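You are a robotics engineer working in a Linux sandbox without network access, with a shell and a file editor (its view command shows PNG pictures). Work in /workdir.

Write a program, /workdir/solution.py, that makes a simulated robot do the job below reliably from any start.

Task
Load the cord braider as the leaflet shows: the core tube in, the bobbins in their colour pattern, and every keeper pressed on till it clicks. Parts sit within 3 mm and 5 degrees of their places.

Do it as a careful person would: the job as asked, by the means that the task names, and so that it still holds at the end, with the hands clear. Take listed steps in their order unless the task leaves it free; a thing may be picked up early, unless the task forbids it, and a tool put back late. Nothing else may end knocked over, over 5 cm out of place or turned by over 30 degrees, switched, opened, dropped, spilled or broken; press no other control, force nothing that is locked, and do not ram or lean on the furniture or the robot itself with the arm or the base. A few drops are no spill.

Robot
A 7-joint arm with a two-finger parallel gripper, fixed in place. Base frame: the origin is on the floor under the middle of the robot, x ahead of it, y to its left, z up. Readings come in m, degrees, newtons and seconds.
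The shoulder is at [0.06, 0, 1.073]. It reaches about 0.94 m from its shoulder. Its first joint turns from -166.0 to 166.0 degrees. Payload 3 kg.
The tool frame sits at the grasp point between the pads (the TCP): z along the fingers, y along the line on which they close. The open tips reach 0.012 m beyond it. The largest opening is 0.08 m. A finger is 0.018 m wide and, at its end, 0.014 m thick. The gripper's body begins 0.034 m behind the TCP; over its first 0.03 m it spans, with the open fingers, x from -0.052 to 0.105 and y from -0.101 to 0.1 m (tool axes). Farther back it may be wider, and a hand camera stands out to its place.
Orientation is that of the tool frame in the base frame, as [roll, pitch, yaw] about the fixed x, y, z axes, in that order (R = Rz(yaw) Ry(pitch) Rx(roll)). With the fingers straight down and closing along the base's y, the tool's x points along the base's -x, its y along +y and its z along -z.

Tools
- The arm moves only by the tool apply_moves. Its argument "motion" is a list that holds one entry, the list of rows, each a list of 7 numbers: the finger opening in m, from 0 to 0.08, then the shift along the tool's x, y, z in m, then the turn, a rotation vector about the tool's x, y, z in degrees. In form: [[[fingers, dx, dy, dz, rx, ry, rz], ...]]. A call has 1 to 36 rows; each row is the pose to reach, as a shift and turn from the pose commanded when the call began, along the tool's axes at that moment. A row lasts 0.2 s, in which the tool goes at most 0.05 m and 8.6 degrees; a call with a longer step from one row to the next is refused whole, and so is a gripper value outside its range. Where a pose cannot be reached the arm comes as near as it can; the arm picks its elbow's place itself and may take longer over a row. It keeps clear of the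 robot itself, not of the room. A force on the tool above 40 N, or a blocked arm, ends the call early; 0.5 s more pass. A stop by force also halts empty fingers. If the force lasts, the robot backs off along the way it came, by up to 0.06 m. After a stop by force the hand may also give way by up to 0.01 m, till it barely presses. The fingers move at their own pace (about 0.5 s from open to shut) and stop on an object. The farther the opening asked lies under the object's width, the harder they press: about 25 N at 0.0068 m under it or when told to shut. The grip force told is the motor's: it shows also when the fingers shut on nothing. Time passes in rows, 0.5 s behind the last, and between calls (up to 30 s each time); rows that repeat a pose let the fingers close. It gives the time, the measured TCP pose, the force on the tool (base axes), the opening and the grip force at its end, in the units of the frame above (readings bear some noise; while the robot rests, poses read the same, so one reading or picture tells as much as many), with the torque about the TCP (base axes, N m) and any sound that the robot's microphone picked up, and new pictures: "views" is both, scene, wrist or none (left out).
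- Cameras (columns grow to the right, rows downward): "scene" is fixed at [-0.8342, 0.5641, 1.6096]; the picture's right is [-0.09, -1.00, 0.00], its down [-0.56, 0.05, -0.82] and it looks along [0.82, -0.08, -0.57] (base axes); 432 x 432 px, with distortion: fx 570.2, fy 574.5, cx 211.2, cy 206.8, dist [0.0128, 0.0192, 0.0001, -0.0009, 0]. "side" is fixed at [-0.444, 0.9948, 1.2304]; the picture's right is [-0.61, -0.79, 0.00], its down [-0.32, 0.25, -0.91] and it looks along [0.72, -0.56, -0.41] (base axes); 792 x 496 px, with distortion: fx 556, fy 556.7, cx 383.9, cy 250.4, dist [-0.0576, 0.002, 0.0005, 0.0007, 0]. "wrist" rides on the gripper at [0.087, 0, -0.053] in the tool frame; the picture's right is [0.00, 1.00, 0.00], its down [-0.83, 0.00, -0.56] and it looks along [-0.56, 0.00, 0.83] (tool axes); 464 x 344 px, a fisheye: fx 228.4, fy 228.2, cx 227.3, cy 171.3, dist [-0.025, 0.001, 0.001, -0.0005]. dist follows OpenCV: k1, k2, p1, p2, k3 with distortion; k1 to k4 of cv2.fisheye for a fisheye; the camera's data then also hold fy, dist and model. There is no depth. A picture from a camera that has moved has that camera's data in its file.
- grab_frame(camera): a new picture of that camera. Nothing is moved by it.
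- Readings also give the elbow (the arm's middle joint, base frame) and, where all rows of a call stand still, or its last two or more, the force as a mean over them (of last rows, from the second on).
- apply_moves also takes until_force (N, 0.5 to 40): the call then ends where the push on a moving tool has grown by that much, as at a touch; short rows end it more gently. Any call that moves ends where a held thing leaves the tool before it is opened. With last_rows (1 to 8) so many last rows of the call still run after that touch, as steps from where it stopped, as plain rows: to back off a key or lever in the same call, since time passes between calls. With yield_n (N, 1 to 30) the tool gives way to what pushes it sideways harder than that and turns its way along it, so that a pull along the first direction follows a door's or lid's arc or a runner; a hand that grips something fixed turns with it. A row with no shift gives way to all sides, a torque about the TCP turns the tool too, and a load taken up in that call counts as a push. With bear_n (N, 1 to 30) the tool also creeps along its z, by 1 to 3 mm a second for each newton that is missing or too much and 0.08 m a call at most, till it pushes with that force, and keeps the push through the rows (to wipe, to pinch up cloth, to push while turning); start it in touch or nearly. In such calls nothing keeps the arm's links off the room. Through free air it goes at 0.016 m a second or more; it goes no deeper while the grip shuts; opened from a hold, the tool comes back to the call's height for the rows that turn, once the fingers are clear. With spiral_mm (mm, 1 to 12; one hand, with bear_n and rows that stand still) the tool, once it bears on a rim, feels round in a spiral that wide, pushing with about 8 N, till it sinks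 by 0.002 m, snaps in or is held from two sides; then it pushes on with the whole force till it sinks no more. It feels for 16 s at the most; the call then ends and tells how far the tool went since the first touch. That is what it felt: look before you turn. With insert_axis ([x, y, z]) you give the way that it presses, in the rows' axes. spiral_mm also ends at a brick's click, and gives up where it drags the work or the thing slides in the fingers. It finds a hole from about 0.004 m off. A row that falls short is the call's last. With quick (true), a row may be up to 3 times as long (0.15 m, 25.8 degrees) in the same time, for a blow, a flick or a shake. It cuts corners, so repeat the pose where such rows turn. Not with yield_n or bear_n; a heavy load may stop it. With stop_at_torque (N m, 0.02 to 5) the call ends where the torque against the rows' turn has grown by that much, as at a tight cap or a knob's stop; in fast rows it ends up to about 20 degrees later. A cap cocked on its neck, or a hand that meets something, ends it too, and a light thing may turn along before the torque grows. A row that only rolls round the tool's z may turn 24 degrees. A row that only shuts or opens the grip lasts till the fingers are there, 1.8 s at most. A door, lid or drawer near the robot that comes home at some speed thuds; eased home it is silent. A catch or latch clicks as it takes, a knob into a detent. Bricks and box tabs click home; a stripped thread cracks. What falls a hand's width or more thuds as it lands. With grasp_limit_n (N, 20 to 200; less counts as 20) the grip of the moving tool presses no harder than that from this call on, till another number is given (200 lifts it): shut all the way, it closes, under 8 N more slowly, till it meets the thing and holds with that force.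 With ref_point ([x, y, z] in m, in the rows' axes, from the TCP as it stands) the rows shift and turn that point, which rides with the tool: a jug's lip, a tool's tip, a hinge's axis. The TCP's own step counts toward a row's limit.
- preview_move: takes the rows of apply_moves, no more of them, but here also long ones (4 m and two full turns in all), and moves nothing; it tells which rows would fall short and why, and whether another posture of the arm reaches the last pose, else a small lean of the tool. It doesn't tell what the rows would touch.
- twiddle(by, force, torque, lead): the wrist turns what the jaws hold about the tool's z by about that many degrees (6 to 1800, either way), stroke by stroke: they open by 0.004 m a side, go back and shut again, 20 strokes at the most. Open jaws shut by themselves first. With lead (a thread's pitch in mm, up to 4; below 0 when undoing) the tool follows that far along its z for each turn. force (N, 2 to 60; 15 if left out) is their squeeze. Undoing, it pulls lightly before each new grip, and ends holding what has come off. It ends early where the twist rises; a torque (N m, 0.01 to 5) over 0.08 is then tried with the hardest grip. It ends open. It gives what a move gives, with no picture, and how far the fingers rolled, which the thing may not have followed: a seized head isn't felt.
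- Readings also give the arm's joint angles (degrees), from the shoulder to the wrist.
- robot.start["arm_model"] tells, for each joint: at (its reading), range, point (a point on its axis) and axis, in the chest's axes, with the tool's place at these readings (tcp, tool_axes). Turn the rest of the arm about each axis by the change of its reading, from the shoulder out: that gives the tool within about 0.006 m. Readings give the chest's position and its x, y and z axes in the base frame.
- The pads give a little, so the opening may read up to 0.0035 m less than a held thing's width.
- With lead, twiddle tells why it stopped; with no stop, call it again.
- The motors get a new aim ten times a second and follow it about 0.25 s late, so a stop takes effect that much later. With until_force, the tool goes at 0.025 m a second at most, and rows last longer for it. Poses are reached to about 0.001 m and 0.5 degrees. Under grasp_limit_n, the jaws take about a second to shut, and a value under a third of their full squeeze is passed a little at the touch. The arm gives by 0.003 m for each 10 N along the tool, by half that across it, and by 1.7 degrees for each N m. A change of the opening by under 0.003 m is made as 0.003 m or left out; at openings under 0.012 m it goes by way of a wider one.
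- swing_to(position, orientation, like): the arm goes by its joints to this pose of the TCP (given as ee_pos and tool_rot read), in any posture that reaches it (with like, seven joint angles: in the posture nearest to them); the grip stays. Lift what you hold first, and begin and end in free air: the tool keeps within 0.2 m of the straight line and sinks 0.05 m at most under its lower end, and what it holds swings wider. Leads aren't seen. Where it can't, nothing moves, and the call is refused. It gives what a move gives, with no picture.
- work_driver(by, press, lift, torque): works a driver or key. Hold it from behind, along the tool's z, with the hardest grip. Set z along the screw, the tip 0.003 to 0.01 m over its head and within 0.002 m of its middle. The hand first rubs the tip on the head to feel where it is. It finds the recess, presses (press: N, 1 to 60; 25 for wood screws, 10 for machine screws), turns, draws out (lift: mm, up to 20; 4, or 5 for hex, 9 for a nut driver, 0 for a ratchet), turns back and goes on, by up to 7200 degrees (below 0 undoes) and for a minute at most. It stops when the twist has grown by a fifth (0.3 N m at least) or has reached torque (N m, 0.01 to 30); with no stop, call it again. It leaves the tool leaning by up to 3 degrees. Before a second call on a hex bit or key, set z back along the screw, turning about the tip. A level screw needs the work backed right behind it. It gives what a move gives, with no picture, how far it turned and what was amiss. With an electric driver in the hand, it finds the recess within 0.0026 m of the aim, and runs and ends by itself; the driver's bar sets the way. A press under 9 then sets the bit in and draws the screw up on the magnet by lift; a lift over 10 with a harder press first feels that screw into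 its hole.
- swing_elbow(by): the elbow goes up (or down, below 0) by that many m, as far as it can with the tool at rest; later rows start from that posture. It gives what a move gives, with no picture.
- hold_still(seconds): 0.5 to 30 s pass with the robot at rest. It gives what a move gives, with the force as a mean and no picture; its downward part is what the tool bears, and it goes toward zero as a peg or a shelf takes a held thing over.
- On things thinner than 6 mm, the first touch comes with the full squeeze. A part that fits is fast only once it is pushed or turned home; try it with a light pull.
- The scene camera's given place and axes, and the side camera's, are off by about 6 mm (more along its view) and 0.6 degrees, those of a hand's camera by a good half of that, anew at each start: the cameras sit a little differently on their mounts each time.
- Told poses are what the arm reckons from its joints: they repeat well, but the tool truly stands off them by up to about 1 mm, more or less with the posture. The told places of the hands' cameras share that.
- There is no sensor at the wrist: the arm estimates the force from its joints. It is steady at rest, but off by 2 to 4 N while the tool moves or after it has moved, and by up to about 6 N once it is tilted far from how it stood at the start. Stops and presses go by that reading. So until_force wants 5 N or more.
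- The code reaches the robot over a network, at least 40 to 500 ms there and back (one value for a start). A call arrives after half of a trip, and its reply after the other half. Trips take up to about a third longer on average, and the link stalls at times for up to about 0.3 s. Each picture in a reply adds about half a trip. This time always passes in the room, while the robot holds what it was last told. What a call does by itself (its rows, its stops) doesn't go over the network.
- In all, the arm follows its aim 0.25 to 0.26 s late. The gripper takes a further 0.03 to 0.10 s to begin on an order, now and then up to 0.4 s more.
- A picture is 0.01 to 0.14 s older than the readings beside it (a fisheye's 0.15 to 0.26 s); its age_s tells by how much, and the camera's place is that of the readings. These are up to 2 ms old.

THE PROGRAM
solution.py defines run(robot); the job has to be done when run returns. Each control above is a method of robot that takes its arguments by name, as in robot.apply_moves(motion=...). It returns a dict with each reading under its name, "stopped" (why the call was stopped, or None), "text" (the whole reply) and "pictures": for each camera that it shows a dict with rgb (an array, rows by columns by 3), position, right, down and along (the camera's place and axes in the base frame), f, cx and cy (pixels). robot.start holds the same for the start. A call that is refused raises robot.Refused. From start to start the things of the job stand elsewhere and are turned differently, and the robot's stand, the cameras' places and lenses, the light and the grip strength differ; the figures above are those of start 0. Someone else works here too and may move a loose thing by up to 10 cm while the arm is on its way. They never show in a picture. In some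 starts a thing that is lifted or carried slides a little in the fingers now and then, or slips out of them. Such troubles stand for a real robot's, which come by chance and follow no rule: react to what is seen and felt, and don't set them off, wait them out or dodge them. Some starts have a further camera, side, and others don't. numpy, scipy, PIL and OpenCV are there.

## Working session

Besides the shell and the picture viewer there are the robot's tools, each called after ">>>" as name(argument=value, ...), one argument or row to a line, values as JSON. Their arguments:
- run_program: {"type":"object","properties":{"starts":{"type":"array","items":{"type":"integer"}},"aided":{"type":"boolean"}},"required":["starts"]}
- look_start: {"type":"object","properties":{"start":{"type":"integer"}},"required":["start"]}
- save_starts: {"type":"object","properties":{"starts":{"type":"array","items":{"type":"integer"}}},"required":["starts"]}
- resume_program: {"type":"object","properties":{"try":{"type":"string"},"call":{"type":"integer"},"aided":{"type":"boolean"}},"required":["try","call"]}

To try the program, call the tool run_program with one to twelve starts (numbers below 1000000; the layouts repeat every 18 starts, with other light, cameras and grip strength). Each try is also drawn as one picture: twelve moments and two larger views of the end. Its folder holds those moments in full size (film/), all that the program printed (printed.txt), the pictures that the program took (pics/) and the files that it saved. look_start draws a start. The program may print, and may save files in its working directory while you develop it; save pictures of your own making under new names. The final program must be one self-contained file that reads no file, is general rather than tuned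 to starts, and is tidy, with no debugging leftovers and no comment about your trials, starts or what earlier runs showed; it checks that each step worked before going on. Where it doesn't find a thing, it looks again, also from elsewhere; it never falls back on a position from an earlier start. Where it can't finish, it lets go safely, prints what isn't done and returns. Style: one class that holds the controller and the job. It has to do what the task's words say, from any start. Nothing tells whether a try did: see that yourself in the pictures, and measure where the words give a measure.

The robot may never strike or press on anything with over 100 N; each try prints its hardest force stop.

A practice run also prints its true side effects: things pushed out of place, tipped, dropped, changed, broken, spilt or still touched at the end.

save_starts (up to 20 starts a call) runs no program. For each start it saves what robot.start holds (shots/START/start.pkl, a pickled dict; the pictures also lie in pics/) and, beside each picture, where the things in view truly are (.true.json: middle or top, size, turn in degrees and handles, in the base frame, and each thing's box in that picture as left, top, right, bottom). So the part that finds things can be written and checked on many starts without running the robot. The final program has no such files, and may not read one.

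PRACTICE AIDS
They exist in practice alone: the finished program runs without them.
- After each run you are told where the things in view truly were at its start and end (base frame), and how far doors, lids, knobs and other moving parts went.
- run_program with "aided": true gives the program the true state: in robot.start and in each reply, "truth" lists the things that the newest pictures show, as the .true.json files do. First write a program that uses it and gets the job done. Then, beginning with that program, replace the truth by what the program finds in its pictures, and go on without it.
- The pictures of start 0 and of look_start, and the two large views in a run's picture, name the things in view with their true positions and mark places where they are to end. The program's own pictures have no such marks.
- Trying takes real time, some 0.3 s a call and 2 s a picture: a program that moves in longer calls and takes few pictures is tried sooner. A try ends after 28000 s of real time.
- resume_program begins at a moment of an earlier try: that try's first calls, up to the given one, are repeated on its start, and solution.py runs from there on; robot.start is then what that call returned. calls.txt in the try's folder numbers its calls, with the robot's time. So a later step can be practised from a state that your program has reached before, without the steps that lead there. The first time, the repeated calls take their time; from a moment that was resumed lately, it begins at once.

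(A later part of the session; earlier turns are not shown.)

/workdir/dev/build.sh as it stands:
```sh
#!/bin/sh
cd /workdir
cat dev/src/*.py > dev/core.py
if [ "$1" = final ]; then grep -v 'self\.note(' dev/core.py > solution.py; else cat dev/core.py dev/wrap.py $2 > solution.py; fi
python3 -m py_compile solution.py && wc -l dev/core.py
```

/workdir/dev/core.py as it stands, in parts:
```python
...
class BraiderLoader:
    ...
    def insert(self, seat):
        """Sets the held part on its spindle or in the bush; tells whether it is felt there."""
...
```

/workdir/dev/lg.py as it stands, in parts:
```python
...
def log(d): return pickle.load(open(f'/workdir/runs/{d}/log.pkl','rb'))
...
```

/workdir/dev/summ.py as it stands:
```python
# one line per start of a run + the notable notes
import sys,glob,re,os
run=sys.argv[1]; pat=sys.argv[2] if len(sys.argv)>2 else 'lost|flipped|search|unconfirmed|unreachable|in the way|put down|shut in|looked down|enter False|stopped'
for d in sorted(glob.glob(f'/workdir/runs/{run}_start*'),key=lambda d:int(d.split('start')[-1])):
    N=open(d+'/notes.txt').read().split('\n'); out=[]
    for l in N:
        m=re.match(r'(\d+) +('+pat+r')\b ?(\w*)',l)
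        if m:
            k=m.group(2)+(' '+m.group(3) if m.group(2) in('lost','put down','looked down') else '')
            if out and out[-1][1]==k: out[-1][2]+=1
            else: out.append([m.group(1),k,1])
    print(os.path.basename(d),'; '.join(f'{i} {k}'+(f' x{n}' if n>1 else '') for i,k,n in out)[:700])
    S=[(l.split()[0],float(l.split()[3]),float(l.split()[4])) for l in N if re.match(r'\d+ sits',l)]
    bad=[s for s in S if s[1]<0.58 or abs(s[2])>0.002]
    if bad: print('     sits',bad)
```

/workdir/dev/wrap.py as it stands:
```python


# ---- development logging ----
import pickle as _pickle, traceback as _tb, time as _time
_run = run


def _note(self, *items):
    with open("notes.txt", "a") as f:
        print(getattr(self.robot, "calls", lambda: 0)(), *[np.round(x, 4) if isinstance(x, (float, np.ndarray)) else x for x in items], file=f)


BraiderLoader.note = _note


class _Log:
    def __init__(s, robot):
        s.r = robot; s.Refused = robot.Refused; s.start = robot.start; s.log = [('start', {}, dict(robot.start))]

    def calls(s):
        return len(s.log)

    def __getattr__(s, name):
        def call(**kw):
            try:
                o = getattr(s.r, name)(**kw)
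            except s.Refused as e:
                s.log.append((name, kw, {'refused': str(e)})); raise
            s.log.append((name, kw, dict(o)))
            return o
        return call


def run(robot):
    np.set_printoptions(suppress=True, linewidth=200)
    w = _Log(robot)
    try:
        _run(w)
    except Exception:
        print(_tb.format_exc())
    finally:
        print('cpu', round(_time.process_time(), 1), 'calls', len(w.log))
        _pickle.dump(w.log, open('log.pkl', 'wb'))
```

View /workdir/dev/a.png

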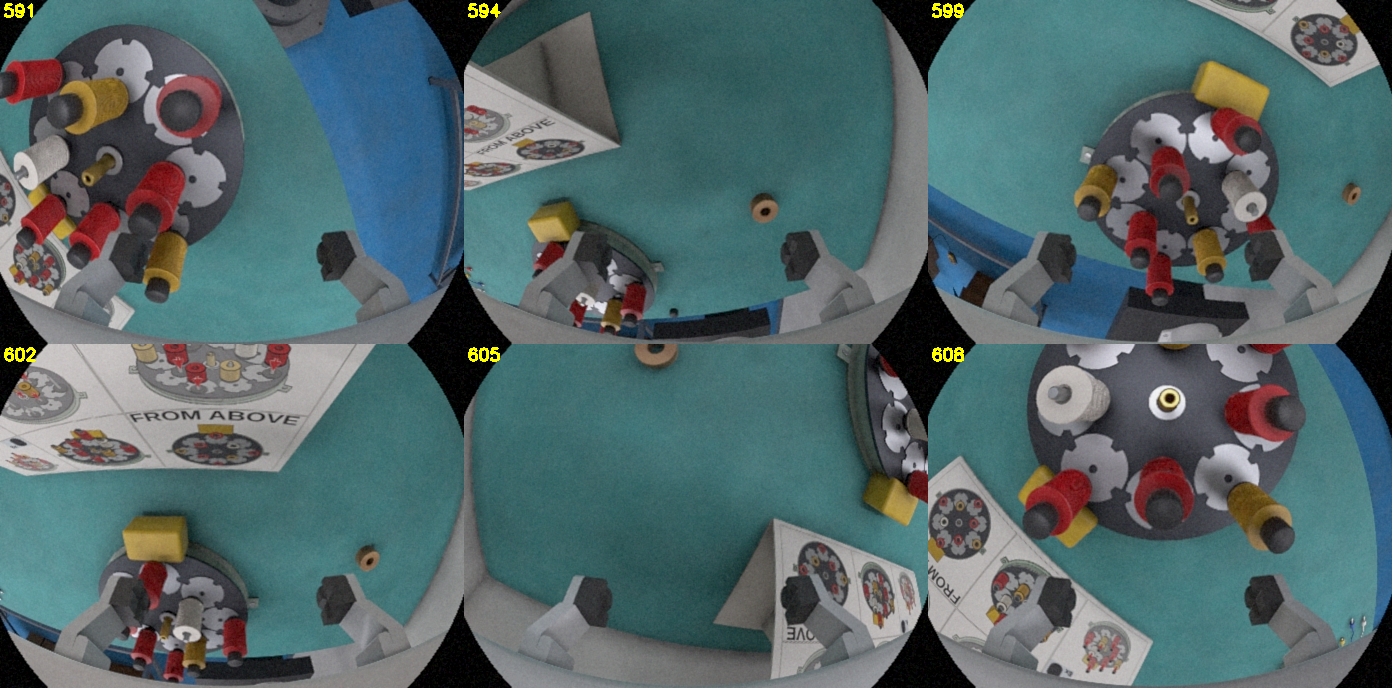

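```bash
cd /workdir && sh dev/build.sh dev && awk 'length>100 && !/self\.note\(/' dev/core.py
```

```text
1521 dev/core.py
```

>>> run_program(
  starts=[53,65,66,67,68,69,70,71,72,73,74,79],
  aided=true,
)

```text
start 53: the program ran to its end; ended at 824 s after 452 calls; force stops 0; side effects: none; picture: runs/022_start53/film.png
truly, at the start (base frame, m): red bobbin middle [0.631, 0.591, 0.766], turned -24.0 degrees; gold bobbin middle [0.365, 0.623, 0.766], turned -18.0 degrees; red bobbin middle [0.521, 0.477, 0.766], turned 164.0 degrees; white bobbin middle [0.687, 0.366, 0.766], turned -167.0 degrees; red bobbin middle [0.506, 0.408, 0.766], turned -4.0 degrees; red bobbin middle [0.526, 0.654, 0.766], turned -47.0 degrees; gold bobbin middle [0.585, 0.388, 0.766], turned 129.0 degrees; red bobbin middle [0.401, 0.384, 0.766], turned 130.0 degrees; brass core tube middle [0.587, -0.115, 0.775], turned -90.0 degrees; bobbin keeper middle [0.493, -0.056, 0.748], turned 107.0 degrees; bobbin keeper middle [0.763, -0.034, 0.748], turned 84.0 degrees; bobbin keeper middle [0.675, 0.137, 0.748], turned -61.0 degrees; bobbin keeper middle [0.504, -0.119, 0.748], turned 94.0 degrees; bobbin keeper middle [0.392, 0.077, 0.748], turned -127.0 degrees; bobbin keeper middle [0.424, 0.026, 0.748], turned -83.0 degrees; bobbin keeper middle [0.548, -0.034, 0.748], turned 100.0 degrees
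truly, at the end (base frame, m): red bobbin middle [0.497, 0.113, 0.822], turned -41.0 degrees; gold bobbin middle [0.452, 0.175, 0.822], turned -57.0 degrees; red bobbin middle [0.452, 0.264, 0.822], turned 152.0 degrees; white bobbin middle [0.542, 0.176, 0.822], turned -176.0 degrees; red bobbin middle [0.605, 0.22, 0.822], turned -29.0 degrees; red bobbin middle [0.389, 0.22, 0.822], turned -63.0 degrees; gold bobbin middle [0.498, 0.327, 0.822], turned 131.0 degrees; red bobbin middle [0.542, 0.264, 0.822], turned 110.0 degrees; brass core tube middle [0.496, 0.22, 0.793], turned -16.0 degrees; bobbin keeper middle [0.39, 0.22, 0.858], turned 155.0 degrees; bobbin keeper middle [0.497, 0.113, 0.858], turned 88.0 degrees; bobbin keeper middle [0.542, 0.265, 0.858], turned -44.0 degrees; bobbin keeper middle [0.452, 0.175, 0.858], turned 134.0 degrees; bobbin keeper middle [0.604, 0.22, 0.858], turned -115.0 degrees; bobbin keeper middle [0.497, 0.327, 0.858], turned -40.0 degrees; bobbin keeper middle [0.452, 0.265, 0.858], turned 141.0 degrees
The braider is loaded.
cpu 28.4 calls 453

start 65: the program ran to its end; ended at 863 s after 486 calls; force stops 0; side effects: none; picture: runs/022_start65/film.png
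truly, at the start (base frame, m): red bobbin middle [0.265, 0.419, 0.766], turned -99.0 degrees; gold bobbin middle [0.269, 0.533, 0.766], turned 129.0 degrees; red bobbin middle [0.213, 0.458, 0.766], turned -128.0 degrees; white bobbin middle [0.292, 0.33, 0.766], turned 110.0 degrees; red bobbin middle [0.137, 0.726, 0.766], turned -29.0 degrees; red bobbin middle [0.389, 0.766, 0.766], turned -56.0 degrees; gold bobbin middle [0.418, 0.595, 0.766], turned 0.0 degrees; red bobbin middle [0.305, 0.678, 0.766], turned -82.0 degrees; brass core tube middle [0.744, 0.228, 0.775], turned -45.0 degrees; bobbin keeper middle [0.576, 0.203, 0.748], turned -162.0 degrees; bobbin keeper middle [0.674, 0.174, 0.748], turned 86.0 degrees; bobbin keeper middle [0.751, 0.315, 0.748], turned -52.0 degrees; bobbin keeper middle [0.341, 0.288, 0.748], turned -12.0 degrees; bobbin keeper middle [0.456, 0.221, 0.748], turned -169.0 degrees; bobbin keeper middle [0.469, 0.153, 0.748], turned -125.0 degrees; bobbin keeper middle [0.625, 0.491, 0.748], turned -126.0 degrees
truly, at the end (base frame, m): red bobbin middle [0.52, 0.477, 0.822], turned -77.0 degrees; gold bobbin middle [0.443, 0.338, 0.822], turned 103.0 degrees; red bobbin middle [0.443, 0.464, 0.822], turned -146.0 degrees; white bobbin middle [0.507, 0.401, 0.822], turned 96.0 degrees; red bobbin middle [0.368, 0.325, 0.822], turned -86.0 degrees; red bobbin middle [0.519, 0.325, 0.822], turned -113.0 degrees; gold bobbin middle [0.368, 0.477, 0.822], turned -3.0 degrees; red bobbin middle [0.38, 0.401, 0.822], turned -101.0 degrees; brass core tube middle [0.443, 0.401, 0.793], turned -47.0 degrees; bobbin keeper middle [0.368, 0.477, 0.858], turned -126.0 degrees; bobbin keeper middle [0.443, 0.338, 0.858], turned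 112.0 degrees; bobbin keeper middle [0.368, 0.325, 0.858], turned -33.0 degrees; bobbin keeper middle [0.519, 0.325, 0.858], turned 4.0 degrees; bobbin keeper middle [0.519, 0.477, 0.858], turned -152.0 degrees; bobbin keeper middle [0.38, 0.401, 0.858], turned -93.0 degrees; bobbin keeper middle [0.506, 0.401, 0.858], turned -128.0 degrees
The braider is loaded.
cpu 109.2 calls 487

start 66: the program ran to its end; ended at 875 s after 594 calls; force stops 0; side effects: none; picture: runs/022_start66/film.png
truly, at the start (base frame, m): red bobbin middle [0.169, 0.687, 0.766], turned -46.0 degrees; gold bobbin middle [0.078, 0.665, 0.766], turned 120.0 degrees; red bobbin middle [0.137, 0.599, 0.766], turned -23.0 degrees; white bobbin middle [0.301, 0.721, 0.766], turned 97.0 degrees; red bobbin middle [0.396, 0.802, 0.766], turned 14.0 degrees; red bobbin middle [0.098, 0.738, 0.766], turned -27.0 degrees; gold bobbin middle [0.384, 0.696, 0.766], turned 35.0 degrees; red bobbin middle [0.249, 0.843, 0.766], turned 31.0 degrees; brass core tube middle [0.708, 0.334, 0.775], turned -45.0 degrees; bobbin keeper middle [0.348, 0.337, 0.748], turned 36.0 degrees; bobbin keeper middle [0.284, 0.406, 0.748], turned -39.0 degrees; bobbin keeper middle [0.744, 0.389, 0.748], turned -11.0 degrees; bobbin keeper middle [0.576, 0.564, 0.748], turned 172.0 degrees; bobbin keeper middle [0.774, 0.297, 0.748], turned -71.0 degrees; bobbin keeper middle [0.647, 0.358, 0.748], turned -63.0 degrees; bobbin keeper middle [0.639, 0.56, 0.748], turned -3.0 degrees
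truly, at the end (base frame, m): red bobbin middle [0.408, 0.57, 0.822], turned -43.0 degrees; gold bobbin middle [0.407, 0.444, 0.822], turned 83.0 degrees; red bobbin middle [0.483, 0.582, 0.822], turned -53.0 degrees; white bobbin middle [0.471, 0.506, 0.822], turned 79.0 degrees; red bobbin middle [0.331, 0.431, 0.822], turned 116.0 degrees; red bobbin middle [0.346, 0.507, 0.822], turned -52.0 degrees; gold bobbin middle [0.333, 0.583, 0.822], turned 34.0 degrees; red bobbin middle [0.3, 0.918, 0.766], turned 31.0 degrees; brass core tube middle [0.408, 0.507, 0.793], turned -57.0 degrees; bobbin keeper middle [0.348, 0.337, 0.748], turned 36.0 degrees; bobbin keeper middle [0.488, 0.247, 0.748], turned -11.0 degrees; bobbin keeper middle [0.744, 0.389, 0.748], turned -11.0 degrees; bobbin keeper middle [0.576, 0.564, 0.748], turned 172.0 degrees; bobbin keeper middle [0.774, 0.297, 0.748], turned -71.0 degrees; bobbin keeper middle [0.647, 0.358, 0.748], turned -63.0 degrees; bobbin keeper middle [0.639, 0.56, 0.748], turned -3.0 degrees
Stopped: the red bobbin on the east spindle could not be put in place.
Not done: red bobbin on the east spindle, keeper on the north spindle, keeper on the north-west spindle, keeper on the west spindle, keeper on the south-west spindle, keeper on the south spindle, keeper on the south-east spindle, keeper on the east spindle, keeper on the north-east spindle.
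cpu 152.9 calls 595

start 67: the program ran to its end; ended at 779 s after 456 calls; force stops 0; side effects: none; picture: runs/022_start67/film.png
truly, at the start (base frame, m): red bobbin middle [0.079, 0.641, 0.766], turned 47.0 degrees; gold bobbin middle [0.325, 0.694, 0.766], turned 157.0 degrees; red bobbin middle [0.097, 0.48, 0.766], turned -73.0 degrees; white bobbin middle [0.256, 0.658, 0.766], turned -95.0 degrees; red bobbin middle [0.129, 0.561, 0.766], turned -75.0 degrees; red bobbin middle [0.031, 0.591, 0.766], turned -164.0 degrees; gold bobbin middle [0.143, 0.806, 0.766], turned -160.0 degrees; red bobbin middle [0.19, 0.629, 0.766], turned -128.0 degrees; brass core tube middle [0.602, 0.299, 0.775], turned -45.0 degrees; bobbin keeper middle [0.503, 0.211, 0.748], turned -128.0 degrees; bobbin keeper middle [0.412, 0.26, 0.748], turned -11.0 degrees; bobbin keeper middle [0.299, 0.293, 0.748], turned -30.0 degrees; bobbin keeper middle [0.129, 0.428, 0.748], turned -60.0 degrees; bobbin keeper middle [0.503, 0.285, 0.748], turned 65.0 degrees; bobbin keeper middle [0.6, 0.226, 0.748], turned 172.0 degrees; bobbin keeper middle [0.48, 0.42, 0.748], turned 72.0 degrees
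truly, at the end (base frame, m): red bobbin middle [0.226, 0.395, 0.822], turned 28.0 degrees; gold bobbin middle [0.225, 0.548, 0.822], turned 161.0 degrees; red bobbin middle [0.238, 0.471, 0.822], turned -90.0 degrees; white bobbin middle [0.364, 0.472, 0.822], turned -112.0 degrees; red bobbin middle [0.302, 0.534, 0.822], turned -72.0 degrees; red bobbin middle [0.378, 0.396, 0.822], turned 171.0 degrees; gold bobbin middle [0.302, 0.408, 0.822], turned 176.0 degrees; red bobbin middle [0.377, 0.547, 0.822], turned -147.0 degrees; brass core tube middle [0.301, 0.472, 0.793], turned -1.0 degrees; bobbin keeper middle [0.377, 0.396, 0.858], turned -103.0 degrees; bobbin keeper middle [0.226, 0.396, 0.858], turned 18.0 degrees; bobbin keeper middle [0.302, 0.535, 0.858], turned -18.0 degrees; bobbin keeper middle [0.377, 0.547, 0.858], turned -80.0 degrees; bobbin keeper middle [0.302, 0.409, 0.858], turned 95.0 degrees; bobbin keeper middle [0.365, 0.472, 0.858], turned -155.0 degrees; bobbin keeper middle [0.226, 0.547, 0.858], turned 100.0 degrees
The braider is loaded.
cpu 27.8 calls 457

start 68: the program ran to its end; ended at 878 s after 472 calls; force stops 0; side effects: none; picture: runs/022_start68/film.png
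truly, at the start (base frame, m): red bobbin middle [0.723, -0.106, 0.766], turned 70.0 degrees; gold bobbin middle [0.669, -0.216, 0.766], turned -49.0 degrees; red bobbin middle [0.459, -0.063, 0.766], turned 141.0 degrees; white bobbin middle [0.568, 0.018, 0.766], turned -100.0 degrees; red bobbin middle [0.698, 0.197, 0.766], turned 141.0 degrees; red bobbin middle [0.803, -0.136, 0.766], turned -113.0 degrees; gold bobbin middle [0.839, -0.007, 0.766], turned 115.0 degrees; red bobbin middle [0.69, -0.045, 0.766], turned -7.0 degrees; brass core tube middle [0.298, -0.532, 0.775], turned -135.0 degrees; bobbin keeper middle [0.478, -0.405, 0.748], turned 147.0 degrees; bobbin keeper middle [0.54, -0.449, 0.748], turned 175.0 degrees; bobbin keeper middle [0.289, -0.381, 0.748], turned -122.0 degrees; bobbin keeper middle [0.173, -0.325, 0.748], turned 12.0 degrees; bobbin keeper middle [0.368, -0.109, 0.748], turned 20.0 degrees; bobbin keeper middle [0.292, -0.203, 0.748], turned -79.0 degrees; bobbin keeper middle [0.198, -0.534, 0.748], turned 169.0 degrees
truly, at the end (base frame, m): red bobbin middle [0.534, -0.231, 0.822], turned 53.0 degrees; gold bobbin middle [0.548, -0.156, 0.822], turned -48.0 degrees; red bobbin middle [0.547, -0.307, 0.822], turned 142.0 degrees; white bobbin middle [0.471, -0.294, 0.822], turned -138.0 degrees; red bobbin middle [0.396, -0.307, 0.822], turned 95.0 degrees; red bobbin middle [0.396, -0.156, 0.822], turned -106.0 degrees; gold bobbin middle [0.409, -0.232, 0.822], turned 81.0 degrees; red bobbin middle [0.471, -0.169, 0.822], turned -25.0 degrees; brass core tube middle [0.472, -0.231, 0.793], turned -56.0 degrees; bobbin keeper middle [0.547, -0.307, 0.858], turned 158.0 degrees; bobbin keeper middle [0.472,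 -0.168, 0.858], turned -163.0 degrees; bobbin keeper middle [0.396, -0.156, 0.858], turned -89.0 degrees; bobbin keeper middle [0.409, -0.231, 0.858], turned 51.0 degrees; bobbin keeper middle [0.472, -0.294, 0.858], turned 2.0 degrees; bobbin keeper middle [0.535, -0.231, 0.858], turned -61.0 degrees; bobbin keeper middle [0.396, -0.307, 0.858], turned -158.0 degrees
The braider is loaded.
cpu 47.0 calls 473

start 69: the program ran to its end; ended at 990 s after 562 calls; force stops 0; side effects: none; picture: runs/022_start69/film.png
truly, at the start (base frame, m): red bobbin middle [0.194, 0.332, 0.766], turned 168.0 degrees; gold bobbin middle [0.395, 0.574, 0.766], turned 110.0 degrees; red bobbin middle [0.114, 0.547, 0.766], turned -126.0 degrees; white bobbin middle [0.23, 0.62, 0.766], turned 52.0 degrees; red bobbin middle [0.354, 0.481, 0.766], turned 83.0 degrees; red bobbin middle [0.004, 0.646, 0.766], turned 59.0 degrees; gold bobbin middle [-0.007, 0.515, 0.766], turned -164.0 degrees; red bobbin middle [0.573, 0.309, 0.766], turned -160.0 degrees; brass core tube middle [0.673, 0.157, 0.775], turned -45.0 degrees; bobbin keeper middle [0.533, 0.26, 0.748], turned -126.0 degrees; bobbin keeper middle [0.562, -0.035, 0.748], turned 141.0 degrees; bobbin keeper middle [0.53, 0.089, 0.748], turned 46.0 degrees; bobbin keeper middle [0.575, 0.042, 0.748], turned 13.0 degrees; bobbin keeper middle [0.48, 0.094, 0.748], turned 121.0 degrees; bobbin keeper middle [0.668, 0.289, 0.748], turned -91.0 degrees; bobbin keeper middle [0.472, 0.501, 0.748], turned 38.0 degrees
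truly, at the end (base frame, m): red bobbin middle [0.449, 0.405, 0.822], turned 166.0 degrees; gold bobbin middle [0.297, 0.406, 0.822], turned 111.0 degrees; red bobbin middle [0.31, 0.33, 0.822], turned -157.0 degrees; white bobbin middle [0.435, 0.33, 0.822], turned 19.0 degrees; red bobbin middle [0.448, 0.254, 0.822], turned 42.0 degrees; red bobbin middle [0.296, 0.255, 0.822], turned -9.0 degrees; gold bobbin middle [0.373, 0.267, 0.822], turned 140.0 degrees; red bobbin middle [0.373, 0.393, 0.822], turned -159.0 degrees; brass core tube middle [0.373, 0.33, 0.793], turned -43.0 degrees; bobbin keeper middle [0.448, 0.406, 0.858], turned -109.0 degrees; bobbin keeper middle [0.373, 0.267, 0.858], turned -175.0 degrees; bobbin keeper middle [0.31, 0.33, 0.858], turned 88.0 degrees; bobbin keeper middle [0.448, 0.255, 0.858], turned 71.0 degrees; bobbin keeper middle [0.297, 0.406, 0.858], turned 178.0 degrees; bobbin keeper middle [0.297, 0.255, 0.858], turned -67.0 degrees; bobbin keeper middle [0.436, 0.33, 0.858], turned -20.0 degrees
The braider is loaded.
cpu 102.4 calls 563

start 70: the program ran to its end; ended at 820 s after 481 calls; force stops 0; side effects: none; picture: runs/022_start70/film.png
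truly, at the start (base frame, m): red bobbin middle [0.599, 0.528, 0.766], turned 122.0 degrees; gold bobbin middle [0.518, 0.398, 0.766], turned -126.0 degrees; red bobbin middle [0.517, 0.591, 0.766], turned 156.0 degrees; white bobbin middle [0.766, 0.452, 0.766], turned -73.0 degrees; red bobbin middle [0.602, 0.659, 0.766], turned -150.0 degrees; red bobbin middle [0.736, 0.566, 0.766], turned -107.0 degrees; gold bobbin middle [0.725, 0.378, 0.766], turned 6.0 degrees; red bobbin middle [0.678, 0.464, 0.766], turned 141.0 degrees; brass core tube middle [0.737, -0.115, 0.775], turned -90.0 degrees; bobbin keeper middle [0.738, 0.017, 0.748], turned -78.0 degrees; bobbin keeper middle [0.553, -0.094, 0.748], turned -155.0 degrees; bobbin keeper middle [0.623, -0.156, 0.748], turned -12.0 degrees; bobbin keeper middle [0.808, -0.159, 0.748], turned -150.0 degrees; bobbin keeper middle [0.577, -0.009, 0.748], turned -45.0 degrees; bobbin keeper middle [0.681, 0.006, 0.748], turned -123.0 degrees; bobbin keeper middle [0.529, 0.089, 0.748], turned 56.0 degrees
truly, at the end (base frame, m): red bobbin middle [0.692, 0.264, 0.822], turned 116.0 degrees; gold bobbin middle [0.602, 0.175, 0.822], turned -149.0 degrees; red bobbin middle [0.602, 0.265, 0.822], turned 129.0 degrees; white bobbin middle [0.692, 0.176, 0.822], turned -80.0 degrees; red bobbin middle [0.647, 0.112, 0.822], turned -115.0 degrees; red bobbin middle [0.54, 0.22, 0.822], turned -33.0 degrees; gold bobbin middle [0.647, 0.327, 0.822], turned 6.0 degrees; red bobbin middle [0.754, 0.22, 0.822], turned 122.0 degrees; brass core tube middle [0.647, 0.22, 0.793], turned -20.0 degrees; bobbin keeper middle [0.647, 0.327, 0.858], turned -48.0 degrees; bobbin keeper middle [0.54, 0.22, 0.858], turned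 -127.0 degrees; bobbin keeper middle [0.602, 0.175, 0.858], turned 21.0 degrees; bobbin keeper middle [0.692, 0.175, 0.858], turned -112.0 degrees; bobbin keeper middle [0.602, 0.265, 0.858], turned -18.0 degrees; bobbin keeper middle [0.692, 0.265, 0.858], turned -101.0 degrees; bobbin keeper middle [0.754, 0.22, 0.858], turned 63.0 degrees
The braider is loaded.
cpu 32.0 calls 482

start 71: the program ran to its end; ended at 763 s after 445 calls; force stops 0; side effects: none; picture: runs/022_start71/film.png
truly, at the start (base frame, m): red bobbin middle [0.631, 0.591, 0.766], turned -24.0 degrees; gold bobbin middle [0.365, 0.623, 0.766], turned -18.0 degrees; red bobbin middle [0.521, 0.477, 0.766], turned 164.0 degrees; white bobbin middle [0.687, 0.366, 0.766], turned -167.0 degrees; red bobbin middle [0.506, 0.408, 0.766], turned -4.0 degrees; red bobbin middle [0.527, 0.653, 0.766], turned -47.0 degrees; gold bobbin middle [0.585, 0.388, 0.766], turned 129.0 degrees; red bobbin middle [0.401, 0.384, 0.766], turned 130.0 degrees; brass core tube middle [0.587, -0.115, 0.775], turned -90.0 degrees; bobbin keeper middle [0.493, -0.056, 0.748], turned 107.0 degrees; bobbin keeper middle [0.763, -0.034, 0.748], turned 84.0 degrees; bobbin keeper middle [0.675, 0.137, 0.748], turned -61.0 degrees; bobbin keeper middle [0.504, -0.119, 0.748], turned 94.0 degrees; bobbin keeper middle [0.392, 0.077, 0.748], turned -127.0 degrees; bobbin keeper middle [0.424, 0.026, 0.748], turned -83.0 degrees; bobbin keeper middle [0.548, -0.034, 0.748], turned 100.0 degrees
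truly, at the end (base frame, m): red bobbin middle [0.497, 0.113, 0.822], turned -35.0 degrees; gold bobbin middle [0.453, 0.175, 0.822], turned -58.0 degrees; red bobbin middle [0.452, 0.265, 0.822], turned 153.0 degrees; white bobbin middle [0.541, 0.176, 0.822], turned -177.0 degrees; red bobbin middle [0.605, 0.22, 0.822], turned -30.0 degrees; red bobbin middle [0.389, 0.22, 0.822], turned -58.0 degrees; gold bobbin middle [0.497, 0.327, 0.822], turned 130.0 degrees; red bobbin middle [0.541, 0.264, 0.822], turned 120.0 degrees; brass core tube middle [0.497, 0.22, 0.793], turned -16.0 degrees; bobbin keeper middle [0.39, 0.22, 0.858], turned 148.0 degrees; bobbin keeper middle [0.497, 0.113, 0.858], turned 102.0 degrees; bobbin keeper middle [0.542, 0.264, 0.858], turned -45.0 degrees; bobbin keeper middle [0.452, 0.175, 0.858], turned 133.0 degrees; bobbin keeper middle [0.604, 0.22, 0.858], turned -118.0 degrees; bobbin keeper middle [0.497, 0.327, 0.858], turned -52.0 degrees; bobbin keeper middle [0.453, 0.264, 0.858], turned 137.0 degrees
The braider is loaded.
cpu 29.5 calls 446

start 72: the program ran to its end; ended at 762 s after 451 calls; force stops 0; side effects: none; picture: runs/022_start72/film.png
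truly, at the start (base frame, m): red bobbin middle [0.028, 0.603, 0.766], turned 7.0 degrees; gold bobbin middle [-0.023, 0.679, 0.766], turned -35.0 degrees; red bobbin middle [0.138, 0.558, 0.766], turned 116.0 degrees; white bobbin middle [0.27, 0.773, 0.766], turned 148.0 degrees; red bobbin middle [0.299, 0.84, 0.766], turned -144.0 degrees; red bobbin middle [0.142, 0.406, 0.766], turned -125.0 degrees; gold bobbin middle [0.064, 0.837, 0.766], turned -92.0 degrees; red bobbin middle [0.08, 0.745, 0.766], turned -165.0 degrees; brass core tube middle [0.602, 0.299, 0.775], turned -45.0 degrees; bobbin keeper middle [0.505, 0.497, 0.748], turned -147.0 degrees; bobbin keeper middle [0.508, 0.189, 0.748], turned -46.0 degrees; bobbin keeper middle [0.692, 0.301, 0.748], turned 161.0 degrees; bobbin keeper middle [0.607, 0.183, 0.748], turned -7.0 degrees; bobbin keeper middle [0.655, 0.211, 0.748], turned 30.0 degrees; bobbin keeper middle [0.41, 0.276, 0.748], turned 50.0 degrees; bobbin keeper middle [0.459, 0.363, 0.748], turned -97.0 degrees
truly, at the end (base frame, m): red bobbin middle [0.239, 0.471, 0.822], turned -16.0 degrees; gold bobbin middle [0.226, 0.548, 0.822], turned -58.0 degrees; red bobbin middle [0.302, 0.534, 0.822], turned 108.0 degrees; white bobbin middle [0.364, 0.471, 0.822], turned 130.0 degrees; red bobbin middle [0.377, 0.396, 0.822], turned -76.0 degrees; red bobbin middle [0.378, 0.548, 0.822], turned -138.0 degrees; gold bobbin middle [0.301, 0.409, 0.822], turned -177.0 degrees; red bobbin middle [0.225, 0.396, 0.822], turned -161.0 degrees; brass core tube middle [0.302, 0.472, 0.793], turned -1.0 degrees; bobbin keeper middle [0.226, 0.547, 0.858], turned -122.0 degrees; bobbin keeper middle [0.226, 0.396, 0.858], turned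 -2.0 degrees; bobbin keeper middle [0.377, 0.396, 0.858], turned -172.0 degrees; bobbin keeper middle [0.302, 0.409, 0.858], turned 37.0 degrees; bobbin keeper middle [0.365, 0.472, 0.858], turned 67.0 degrees; bobbin keeper middle [0.239, 0.472, 0.858], turned 82.0 degrees; bobbin keeper middle [0.302, 0.535, 0.858], turned -75.0 degrees
The braider is loaded.
cpu 27.8 calls 452

start 73: the program ran to its end; ended at 724 s after 454 calls; force stops 0; side effects: none; picture: runs/022_start73/film.png
truly, at the start (base frame, m): red bobbin middle [0.155, 0.682, 0.766], turned -30.0 degrees; gold bobbin middle [0.107, 0.6, 0.766], turned -12.0 degrees; red bobbin middle [-0.011, 0.775, 0.766], turned -25.0 degrees; white bobbin middle [0.05, 0.712, 0.766], turned -33.0 degrees; red bobbin middle [0.361, 0.74, 0.766], turned 154.0 degrees; red bobbin middle [0.198, 0.757, 0.766], turned -173.0 degrees; gold bobbin middle [0.252, 0.828, 0.766], turned -57.0 degrees; red bobbin middle [-0.094, 0.76, 0.766], turned -103.0 degrees; brass core tube middle [0.602, 0.369, 0.775], turned -45.0 degrees; bobbin keeper middle [0.531, 0.476, 0.748], turned -136.0 degrees; bobbin keeper middle [0.469, 0.566, 0.748], turned 19.0 degrees; bobbin keeper middle [0.389, 0.317, 0.748], turned 146.0 degrees; bobbin keeper middle [0.543, 0.3, 0.748], turned 138.0 degrees; bobbin keeper middle [0.626, 0.537, 0.748], turned -177.0 degrees; bobbin keeper middle [0.328, 0.296, 0.748], turned 170.0 degrees; bobbin keeper middle [0.625, 0.47, 0.748], turned 78.0 degrees
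truly, at the end (base frame, m): red bobbin middle [0.378, 0.618, 0.822], turned -48.0 degrees; gold bobbin middle [0.226, 0.618, 0.822], turned -23.0 degrees; red bobbin middle [0.239, 0.542, 0.822], turned -48.0 degrees; white bobbin middle [0.365, 0.542, 0.822], turned -62.0 degrees; red bobbin middle [0.378, 0.466, 0.822], turned 144.0 degrees; red bobbin middle [0.301, 0.606, 0.822], turned -175.0 degrees; gold bobbin middle [0.301, 0.48, 0.822], turned -32.0 degrees; red bobbin middle [0.226, 0.466, 0.822], turned -119.0 degrees; brass core tube middle [0.302, 0.543, 0.793], turned 27.0 degrees; bobbin keeper middle [0.302, 0.605, 0.858], turned -114.0 degrees; bobbin keeper middle [0.377, 0.618, 0.858], turned 27.0 degrees; bobbin keeper middle [0.226, 0.618, 0.858], turned 172.0 degrees; bobbin keeper middle [0.365, 0.542, 0.858], turned 167.0 degrees; bobbin keeper middle [0.302, 0.479, 0.858], turned -158.0 degrees; bobbin keeper middle [0.239, 0.542, 0.858], turned -165.0 degrees; bobbin keeper middle [0.377, 0.467, 0.858], turned 96.0 degrees
The braider is loaded.
cpu 27.5 calls 455

start 74: the program ran to its end; ended at 674 s after 458 calls; force stops 0; side effects: none; picture: runs/022_start74/film.png
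truly, at the start (base frame, m): red bobbin middle [0.33, 0.7, 0.766], turned 105.0 degrees; gold bobbin middle [0.163, 0.788, 0.766], turned -120.0 degrees; red bobbin middle [0.037, 0.815, 0.766], turned -136.0 degrees; white bobbin middle [0.083, 0.48, 0.766], turned 98.0 degrees; red bobbin middle [0.022, 0.544, 0.766], turned 28.0 degrees; red bobbin middle [0.11, 0.609, 0.766], turned -35.0 degrees; gold bobbin middle [0.245, 0.746, 0.766], turned -147.0 degrees; red bobbin middle [-0.059, 0.799, 0.766], turned -16.0 degrees; brass core tube middle [0.567, 0.334, 0.775], turned -45.0 degrees; bobbin keeper middle [0.394, 0.363, 0.748], turned -64.0 degrees; bobbin keeper middle [0.704, 0.387, 0.748], turned -58.0 degrees; bobbin keeper middle [0.366, 0.182, 0.748], turned 38.0 degrees; bobbin keeper middle [0.525, 0.237, 0.748], turned -148.0 degrees; bobbin keeper middle [0.562, 0.443, 0.748], turned 95.0 degrees; bobbin keeper middle [0.532, 0.506, 0.748], turned -43.0 degrees; bobbin keeper middle [0.434, 0.193, 0.748], turned -116.0 degrees
truly, at the end (base frame, m): red bobbin middle [0.267, 0.57, 0.822], turned 91.0 degrees; gold bobbin middle [0.266, 0.444, 0.822], turned -137.0 degrees; red bobbin middle [0.343, 0.431, 0.822], turned -165.0 degrees; white bobbin middle [0.329, 0.507, 0.822], turned 72.0 degrees; red bobbin middle [0.204, 0.507, 0.822], turned 7.0 degrees; red bobbin middle [0.343, 0.582, 0.822], turned -57.0 degrees; gold bobbin middle [0.191, 0.583, 0.822], turned -146.0 degrees; red bobbin middle [0.19, 0.431, 0.822], turned -16.0 degrees; brass core tube middle [0.267, 0.507, 0.793], turned -6.0 degrees; bobbin keeper middle [0.267, 0.57, 0.858], turned -42.0 degrees; bobbin keeper middle [0.33, 0.507, 0.858], turned -27.0 degrees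; bobbin keeper middle [0.191, 0.431, 0.858], turned 80.0 degrees; bobbin keeper middle [0.342, 0.431, 0.858], turned -118.0 degrees; bobbin keeper middle [0.204, 0.507, 0.858], turned 128.0 degrees; bobbin keeper middle [0.191, 0.583, 0.858], turned -12.0 degrees; bobbin keeper middle [0.267, 0.444, 0.858], turned -79.0 degrees
The braider is loaded.
cpu 28.2 calls 459

start 79: the program ran to its end; ended at 726 s after 453 calls; force stops 0; side effects: none; picture: runs/022_start79/film.png
truly, at the start (base frame, m): red bobbin middle [0.573, 0.039, 0.766], turned 153.0 degrees; gold bobbin middle [0.575, 0.17, 0.766], turned -44.0 degrees; red bobbin middle [0.684, -0.177, 0.766], turned 118.0 degrees; white bobbin middle [0.68, 0.039, 0.766], turned 179.0 degrees; red bobbin middle [0.686, -0.087, 0.766], turned 65.0 degrees; red bobbin middle [0.459, 0.022, 0.766], turned 35.0 degrees; gold bobbin middle [0.498, -0.055, 0.766], turned -134.0 degrees; red bobbin middle [0.351, -0.059, 0.766], turned -157.0 degrees; brass core tube middle [0.228, -0.532, 0.775], turned -135.0 degrees; bobbin keeper middle [0.405, -0.432, 0.748], turned 53.0 degrees; bobbin keeper middle [0.338, -0.426, 0.748], turned -60.0 degrees; bobbin keeper middle [0.184, -0.372, 0.748], turned -97.0 degrees; bobbin keeper middle [0.362, -0.482, 0.748], turned -108.0 degrees; bobbin keeper middle [0.056, -0.391, 0.748], turned 127.0 degrees; bobbin keeper middle [0.238, -0.455, 0.748], turned -144.0 degrees; bobbin keeper middle [0.603, -0.114, 0.748], turned 166.0 degrees
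truly, at the end (base frame, m): red bobbin middle [0.325, -0.155, 0.822], turned 145.0 degrees; gold bobbin middle [0.338, -0.232, 0.822], turned -105.0 degrees; red bobbin middle [0.464, -0.231, 0.822], turned 129.0 degrees; white bobbin middle [0.401, -0.294, 0.822], turned 134.0 degrees; red bobbin middle [0.401, -0.169, 0.822], turned 45.0 degrees; red bobbin middle [0.477, -0.308, 0.822], turned -6.0 degrees; gold bobbin middle [0.476, -0.156, 0.822], turned -149.0 degrees; red bobbin middle [0.326, -0.306, 0.822], turned 160.0 degrees; brass core tube middle [0.401, -0.231, 0.793], turned -133.0 degrees; bobbin keeper middle [0.477, -0.307, 0.858], turned 68.0 degrees; bobbin keeper middle [0.464, -0.231, 0.858], turned -32.0 degrees; bobbin keeper middle [0.338, -0.231, 0.858], turned -65.0 degrees; bobbin keeper middle [0.325, -0.156, 0.858], turned -80.0 degrees; bobbin keeper middle [0.401, -0.294, 0.858], turned 177.0 degrees; bobbin keeper middle [0.325, -0.307, 0.858], turned -125.0 degrees; bobbin keeper middle [0.401, -0.168, 0.858], turned 148.0 degrees
The braider is loaded.
cpu 30.2 calls 454
```

```bash
cd /workdir && python3 dev/summ.py 022; cat dev/events.py | head -30; python3 - <<'E'
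import sys; sys.path.insert(0,'dev')
from lg import *
L=log('022_start66'); sh=np.add(L[0][2]['chest position'],L[0][2]['arm_model']['point'][0]); print(sh)
last=None
for i,(n,k,o) in enumerate(L):
    for t in o.get('truth') or []:
        if t['name']=='red bobbin' and t['centre'][1]>0.82 and t['centre'][0]<0.35 and t['centre']!=last: print(i,o.get('t'),t['centre'],o.get('ee_pos')); last=t['centre']
E
grep -n 'red' runs/022_start66/notes.txt | grep -v 'sits' | sed -n '8,40p' | cut -c1-200
```

```text
022_start53 73 unconfirmed
022_start65 46 shut in; 52 looked down keeper; 64 put down keeper; 125 looked down white; 149 looked down red; 455 looked down keeper
022_start66 46 shut in; 58 put down keeper; 180 unconfirmed; 196 looked down red x2; 196 search x40; 323 looked down red; 323 search x40; 437 looked down red; 437 search x4; 449 looked down red; 449 search x4; 461 looked down red; 461 search x4; 473 looked down red; 473 search x4; 485 looked down red; 485 search x4; 497 looked down red; 497 search x4; 509 looked down red; 509 search x4; 521 looked down red; 521 search x4; 533 looked down red; 533 search x4; 545 looked down red; 545 search x4; 557 looked down red; 557 search x4; 569 looked down red; 569 search x4; 581 looked down red; 581 search x4; 593 stopped
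022_start67 
022_start68 46 shut in; 49 unreachable; 61 put down keeper; 140 looked down red
022_start69 46 shut in; 124 looked down red x2; 290 lost keeper x2; 381 search; 399 put down keeper x3; 504 looked down keeper; 504 unconfirmed; 510 looked down keeper; 510 unconfirmed; 510 search x7
     sits [('443', 0.8983, 0.0078), ('542', 0.5059, -0.0002)]
022_start70 172 lost red; 172 search; 205 put down red x2
022_start71 73 unconfirmed x2
022_start72 117 looked down red
022_start73 143 looked down red
022_start74 73 unconfirmed; 115 looked down white
022_start79 68 unconfirmed; 200 looked down red
from lg import *
import sys
from scipy.spatial.transform import Rotation
def events(d):
    L=log(d); known=[]; last=None; base=None
    for i,(n,k,o) in enumerate(L):
        T=o.get('truth')
        if not T or 'ee_pos' not in o: continue
        tcp=np.array(o['ee_pos']); R=Rotation.from_euler('xyz',o['tool_rot'],degrees=True).as_matrix()
        gripping=o['finger_force']>5 and o['opening']>0.008
        heldnow=False
        for t in T:
            c=np.array(t['centre']); nm=KN.get(t['name'],t['name'])
            if gripping and np.linalg.norm(c-tcp)<0.045 and abs(o['opening']-t['size'][0])<0.004:
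                rel=(c-tcp)@R; heldnow=True
                if base is None: base=(rel,t['tilt'])
                elif np.linalg.norm(rel-base[0])>0.0022 or abs(t['tilt']-base[1])>=3:
                    print('  ',i,round(o['t'],1),'slide',nm,np.round((rel-base[0])*1000,1),'tilt',t['tilt'],'z',c[2]); base=(rel,t['tilt'])
                continue
            if i==0 or not any(nm==a and np.linalg.norm(c-b)<0.004 for a,b in known):
                known.append((nm,c))
                seated=(abs(c[2]-0.822)<0.003 and nm!='keeper') or (nm=='keeper' and 0.857<c[2]<0.863) or (nm=='tube' and abs(c[2]-0.794)<0.003)
                if i>66 and not (seated and t['tilt']<4): print('  ',i,round(o['t'],1),'new place',nm,c,'tilt',t['tilt'],'tcp',np.round(tcp,3),'open',o['opening'])
        if not gripping: base=None
        if o.get('heard') and o['heard']!='snap': print('  ',i,'heard',o['heard'])
        if o.get('stopped') and 'changed by as much' not in o['stopped']: print('  ',i,round(o['t'],1),'stopped',o['stopped'][:110],np.round(tcp,3))
for d in sys.argv[1:]:
    print(d); events(d)
[0.0601 0.     1.0728]
0 0.0 [0.249, 0.843, 0.766] [0.199, 0.4368, 1.0829]
178 290.1 [0.3, 0.918, 0.766] [0.2494, 0.8431, 0.8388]
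58:177 grasp red [0.2501 0.8433 0.7659] [0. 0. 1.] True [87.301 25.   ] 0.0472 0.0371 0.0035 False False
60:180 grasp red [0.3966 0.8028 0.7659] [0. 0. 1.] True [52.2573 30.    ] 0.0472 0.0253 0.0041 False False
61:183 grasp red [0.3961 0.803  0.7659] [0. 0. 1.] True [52.294 30.   ] 0.0472 0.0255 0.0037 False True
67:196 looked down red [0.299  0.9211 0.7659] [0. 0. 1.] False 1.0 False
68:196 looked down red [0.299  0.9211 0.7659] [0. 0. 1.] False 1.0 False
110:323 looked down red [0.299  0.9211 0.7659] [0. 0. 1.] False 1.0 False
151:437 looked down red [0.299  0.9211 0.7659] [0. 0. 1.] False 1.0 False
156:449 looked down red [0.299  0.9211 0.7659] [0. 0. 1.] False 1.0 False
161:461 looked down red [0.299  0.9211 0.7659] [0. 0. 1.] False 1.0 False
166:473 looked down red [0.299  0.9211 0.7659] [0. 0. 1.] False 1.0 False
171:485 looked down red [0.299  0.9211 0.7659] [0. 0. 1.] False 1.0 False
176:497 looked down red [0.299  0.9211 0.7659] [0. 0. 1.] False 1.0 False
181:509 looked down red [0.299  0.9211 0.7659] [0. 0. 1.] False 1.0 False
186:521 looked down red [0.299  0.9211 0.7659] [0. 0. 1.] False 1.0 False
191:533 looked down red [0.299  0.9211 0.7659] [0. 0. 1.] False 1.0 False
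196:545 looked down red [0.299  0.9211 0.7659] [0. 0. 1.] False 1.0 False
201:557 looked down red [0.299  0.9211 0.7659] [0. 0. 1.] False 1.0 False
206:569 looked down red [0.299  0.9211 0.7659] [0. 0. 1.] False 1.0 False
211:581 looked down red [0.299  0.9211 0.7659] [0. 0. 1.] False 1.0 False
222:RuntimeError: the red bobbin on the east spindle could not be put in place
```

```bash
cd /workdir/dev && python3 events.py 022_start69 022_start70 022_start65 | cut -c1-190; sed -n '/^28[0-9] /,$p' ../runs/022_start69/notes.txt | grep -v ' above \| enter True\| seat \| press 1' | cut -c1-200 | head -70
```

```text
022_start69
   289 501.9 new place keeper [0.405 0.474 0.748] tilt 0 tcp [0.362 0.449 0.91 ] open 0.0
   289 heard thud
   289 501.9 stopped stopped in row 7: the held thing left the tool; the commanded pose is now the measured one [0.362 0.449 0.91 ]
   380 656.1 new place keeper [0.599 0.067 0.748] tilt 180 tcp [0.575 0.043 0.84 ] open 0.0
   380 656.1 stopped stopped in row 4: the held thing left the tool; the commanded pose is now the measured one [0.575 0.043 0.84 ]
   396 682.3 slide keeper [-0.7 -0.7  0.7] tilt 109 z 0.829
   399 689.6 new place keeper [0.707 0.006 0.75 ] tilt 90 tcp [0.709 0.002 0.756] open 0.029
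   439 756.1 slide keeper [ 0.6 -0.6  3.1] tilt 83 z 0.833
   447 772.9 new place keeper [ 0.654 -0.009  0.75 ] tilt 90 tcp [ 0.658 -0.005  0.757] open 0.029
   462 797.2 slide keeper [-0.1 -0.5 -0.6] tilt 20 z 0.826
   465 804.5 new place keeper [0.593 0.005 0.748] tilt 0 tcp [0.592 0.005 0.759] open 0.029
022_start70
   171 301.8 new place red [0.567 0.683 0.757] tilt 90 tcp [0.601 0.66  0.841] open 0.0
   171 301.8 stopped stopped in row 3: the held thing left the tool; the commanded pose is now the measured one [0.601 0.66  0.841]
   200 356.0 new place red [0.566 0.683 0.839] tilt 90 tcp [0.566 0.683 0.84 ] open 0.0519
   202 359.4 new place red [0.526 0.52  0.831] tilt 89 tcp [0.526 0.52  0.832] open 0.0519
   203 363.1 new place red [0.528 0.52  0.764] tilt 89 tcp [0.528 0.52  0.765] open 0.0519
   204 365.2 new place red [0.527 0.52  0.758] tilt 90 tcp [0.527 0.52  0.759] open 0.0519
   205 366.5 new place red [0.53  0.525 0.757] tilt 90 tcp [0.527 0.52  0.758] open 0.0601
   218 389.9 slide red [0.1 0.  0.4] tilt 5 z 0.842
   221 397.2 new place red [0.548 0.479 0.766] tilt 0 tcp [0.545 0.48  0.786] open 0.0433
022_start65
   266 484.6 new place keeper [0.592 0.443 0.748] tilt 0 tcp [0.626 0.492 0.763] open 0.033
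   427 755.8 slide keeper [-0.7  0.2  2.1] tilt 0 z 0.831
280 grasp keeper [0.4715 0.5008 0.7473] [0. 0. 1.] True [45.5789  0.    ] 0.0326 0.010067544 0.0003 False False
283 grasp keeper [0.4713 0.5016 0.7473] [0. 0. 1.] True [45.6325  0.    ] 0.0326 0.010303449 -0.0001 False True
287 took (np.float64(0.0206), 0.0206, 0.0168) 0.0201 [-0.0002  0.0001 -0.0006]
290 lost keeper [ 0.3625  0.4491  0.9097 50.9     0.1   ] stopped in row 7: the held thing left the tool; the commanded pose is now the measured one
290 grasp keeper [0.4796 0.0941 0.7473] [0. 0. 1.] True [17.6221  0.    ] 0.0326 0.025816785 0.0 False False
293 grasp keeper [0.4797 0.0945 0.7473] [0. 0. 1.] True [17.6768  0.    ] 0.0326 0.025681162 -0.0004 False True
297 took (np.float64(0.0206), 0.0206, 0.0168) 0.0201 [-0.0004 -0.0003  0.0003]
301 sits keeper 0.8997 -0.0007
317 grasp keeper [0.5291 0.0895 0.7473] [0. 0. 1.] True [90.7835  0.    ] 0.0326 0.02834725 0.0 False False
320 grasp keeper [0.5289 0.0895 0.7473] [0. 0. 1.] True [90.7954  0.    ] 0.0326 0.0282685 -0.0004 False True
324 took (np.float64(0.0206), 0.0206, 0.0168) 0.0205 [-0.0002  0.0002  0.0006]
328 sits keeper 0.9004 -0.0006
346 grasp keeper [0.6677 0.2881 0.7473] [0. 0. 1.] True [80.3548  0.    ] 0.0326 0.023637006 0.0 False False
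349 grasp keeper [0.6673 0.2889 0.7473] [0. 0. 1.] True [80.428  0.   ] 0.0326 0.023540856 -0.0004 False True
353 took (np.float64(0.0206), 0.0206, 0.0168) 0.0201 [0.0001 0.0003 0.0004]
357 sits keeper 0.9523 -0.0008
373 grasp keeper [0.5744 0.0423 0.7473] [0. 0. 1.] True [49.6872  0.    ] 0.0326 0.045697045 0.0 False False
376 grasp keeper [0.5746 0.0426 0.7473] [0. 0. 1.] True [49.7247  0.    ] 0.0326 0.045606483 -0.0004 False True
380 took (np.float64(0.0206), 0.0206, 0.0168) 0.0201 [-0.0006 -0.0004 -0.0005]
381 lost keeper [ 0.5746  0.0429  0.8403 49.8003 -0.2   ] stopped in row 4: the held thing left the tool; the commanded pose is now the measured one
381 search [0.5746 0.0429 0.8403] (0.18, np.float64(45.04684137219826))
384 grasp keeper [0.5986 0.0668 0.7473] [0. 0. 1.] False [52.0627  0.    ] 0.0326 0.04420108 0.0 False False
387 grasp keeper [0.5982 0.0673 0.7473] [-0. -0. -1.] True [ 52.1146 -45.    ] 0.0326 0.0096 0.0008 True True
390 grasp keeper [0.5985 0.0666 0.7473] [-0. -0. -1.] True [ 52.0345 -45.    ] 0.0326 0.0096 0.0004 True True
394 took (np.float64(0.0206), 0.0206, 0.0168) 0.0201 [-0.0001 -0.0001  0.0001]
399 put down keeper [0.7122 0.0098 0.7535] [ 0.3869  0.857  -0.3404] [ 0.0003  0.0001  0.0004 -0.1483 -0.2   ] None
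402 grasp keeper [ 0.5603 -0.0351  0.7473] [0. 0. 1.] True [40.9738  0.    ] 0.0326 0.0498 0.0 False False
405 grasp keeper [ 0.561  -0.0345  0.7473] [0. 0. 1.] True [41.0483  0.    ] 0.0326 0.0498 -0.0004 False True
409 took (np.float64(0.0206), 0.0206, 0.0168) 0.0201 [-0.0002  0.0007 -0.0002]
413 sits keeper 0.7546 -0.0006
432 grasp keeper [0.7072 0.0084 0.7473] [0. 0. 1.] True [45.7348  0.    ] 0.0326 0.043603823 0.0 False False
435 grasp keeper [0.7072 0.0075 0.7473] [0. 0. 1.] True [45.6542  0.    ] 0.0326 0.04270611 -0.0004 False True
439 took (np.float64(0.0206), 0.0206, 0.0168) 0.0198 [ 0.0002 -0.0007 -0.0001]
443 sits keeper 0.8983 0.0078
447 put down keeper [ 0.6526 -0.0104  0.7505] [-0.0263 -0.0229  0.9994] [ 0.0007 -0.0002  0.0029 -0.0985 -0.1   ] None
450 grasp keeper [ 0.6536 -0.0083  0.7473] [0. 0. 1.] True [44.1898  0.    ] 0.0326 0.0498 -0.0004 False False
453 grasp keeper [ 0.6532 -0.0089  0.7492] [0.6999 0.7143 0.    ] True [ 45.5824 -45.    ] 0.0326 0.0096 0.0008 True True
456 grasp keeper [ 0.6533 -0.0097  0.7492] [0.7231 0.6908 0.    ] True [ 43.6915 -45.    ] 0.0326 0.0096 0.0004 True True
460 took (np.float64(0.0206), 0.0206, 0.0168) 0.0201 [ 0.0004 -0.0004  0.0005]
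465 put down keeper [0.5919 0.0101 0.7503] [-0.0084  0.3403  0.9403] [  -0.0001    0.0003    0.0005 -360.1244    0.1002] None
468 grasp keeper [0.5917 0.0064 0.7473] [0. 0. 1.] True [45.6786  0.    ] 0.0326 0.0498 0.0 False False
471 grasp keeper [0.592  0.0061 0.7473] [0. 0. 1.] True [45.6432  0.    ] 0.0326 0.0498 -0.0004 False True
475 took (np.float64(0.0206), 0.0206, 0.0168) 0.0201 [0.     0.     0.0004]
479 sits keeper 0.9413 -0.0009
498 grasp keeper [0.1934 0.2184 0.7492] [-0.7032  0.711   0.    ] False [404.6814 -15.    ] 0.0288 0.008805942 0.0089 False False
504 looked down keeper [0.1934 0.2184 0.7492] [-0.7032  0.711   0.    ] False 0.5667 False
504 unconfirmed False
504 grasp keeper [0.1934 0.2184 0.7492] [-0.7032  0.711   0.    ] False [380.6814 -20.    ] 0.0384 0.008931436 0.0135 False False
510 looked down keeper [0.1934 0.2184 0.7492] [-0.7032  0.711   0.    ] False 0.5667 False
510 unconfirmed False
510 search [0.2619 0.2346 0.8998] (0.18, np.float64(-35.83159613414014))
513 search [0.2719 0.2298 0.7389] (0.18, np.float64(-35.83159613414014))
516 search [0.2619 0.2346 0.8998] (0.13, np.float64(114.16840386585986))
519 search [0.2719 0.2298 0.7389] (0.13, np.float64(114.16840386585986))
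522 search [0.2969 0.2578 0.9117] (0.18, np.float64(114.42096039065677))
525 search [0.2719 0.2298 0.7389] (0.18, np.float64(114.42096039065677))
528 search [0.2719 0.3898 0.7389] (0.18, np.float64(114.42096039065677))
531 grasp keeper [0.4036 0.4721 0.7473] [0. 0. 1.] False [ 88.9367 -35.    ] 0.0326 0.0055294065 0.0094 False False
534 grasp keeper [0.4041 0.4732 0.7473] [0. 0. 1.] True [ 88.9648 -35.    ] 0.0326 0.0053361505 0.0092 False True
538 took (np.float64(0.0206), 0.0206, 0.0168) 0.0201 [-0.0001 -0.0003  0.0004]
542 sits keeper 0.5059 -0.0002
```

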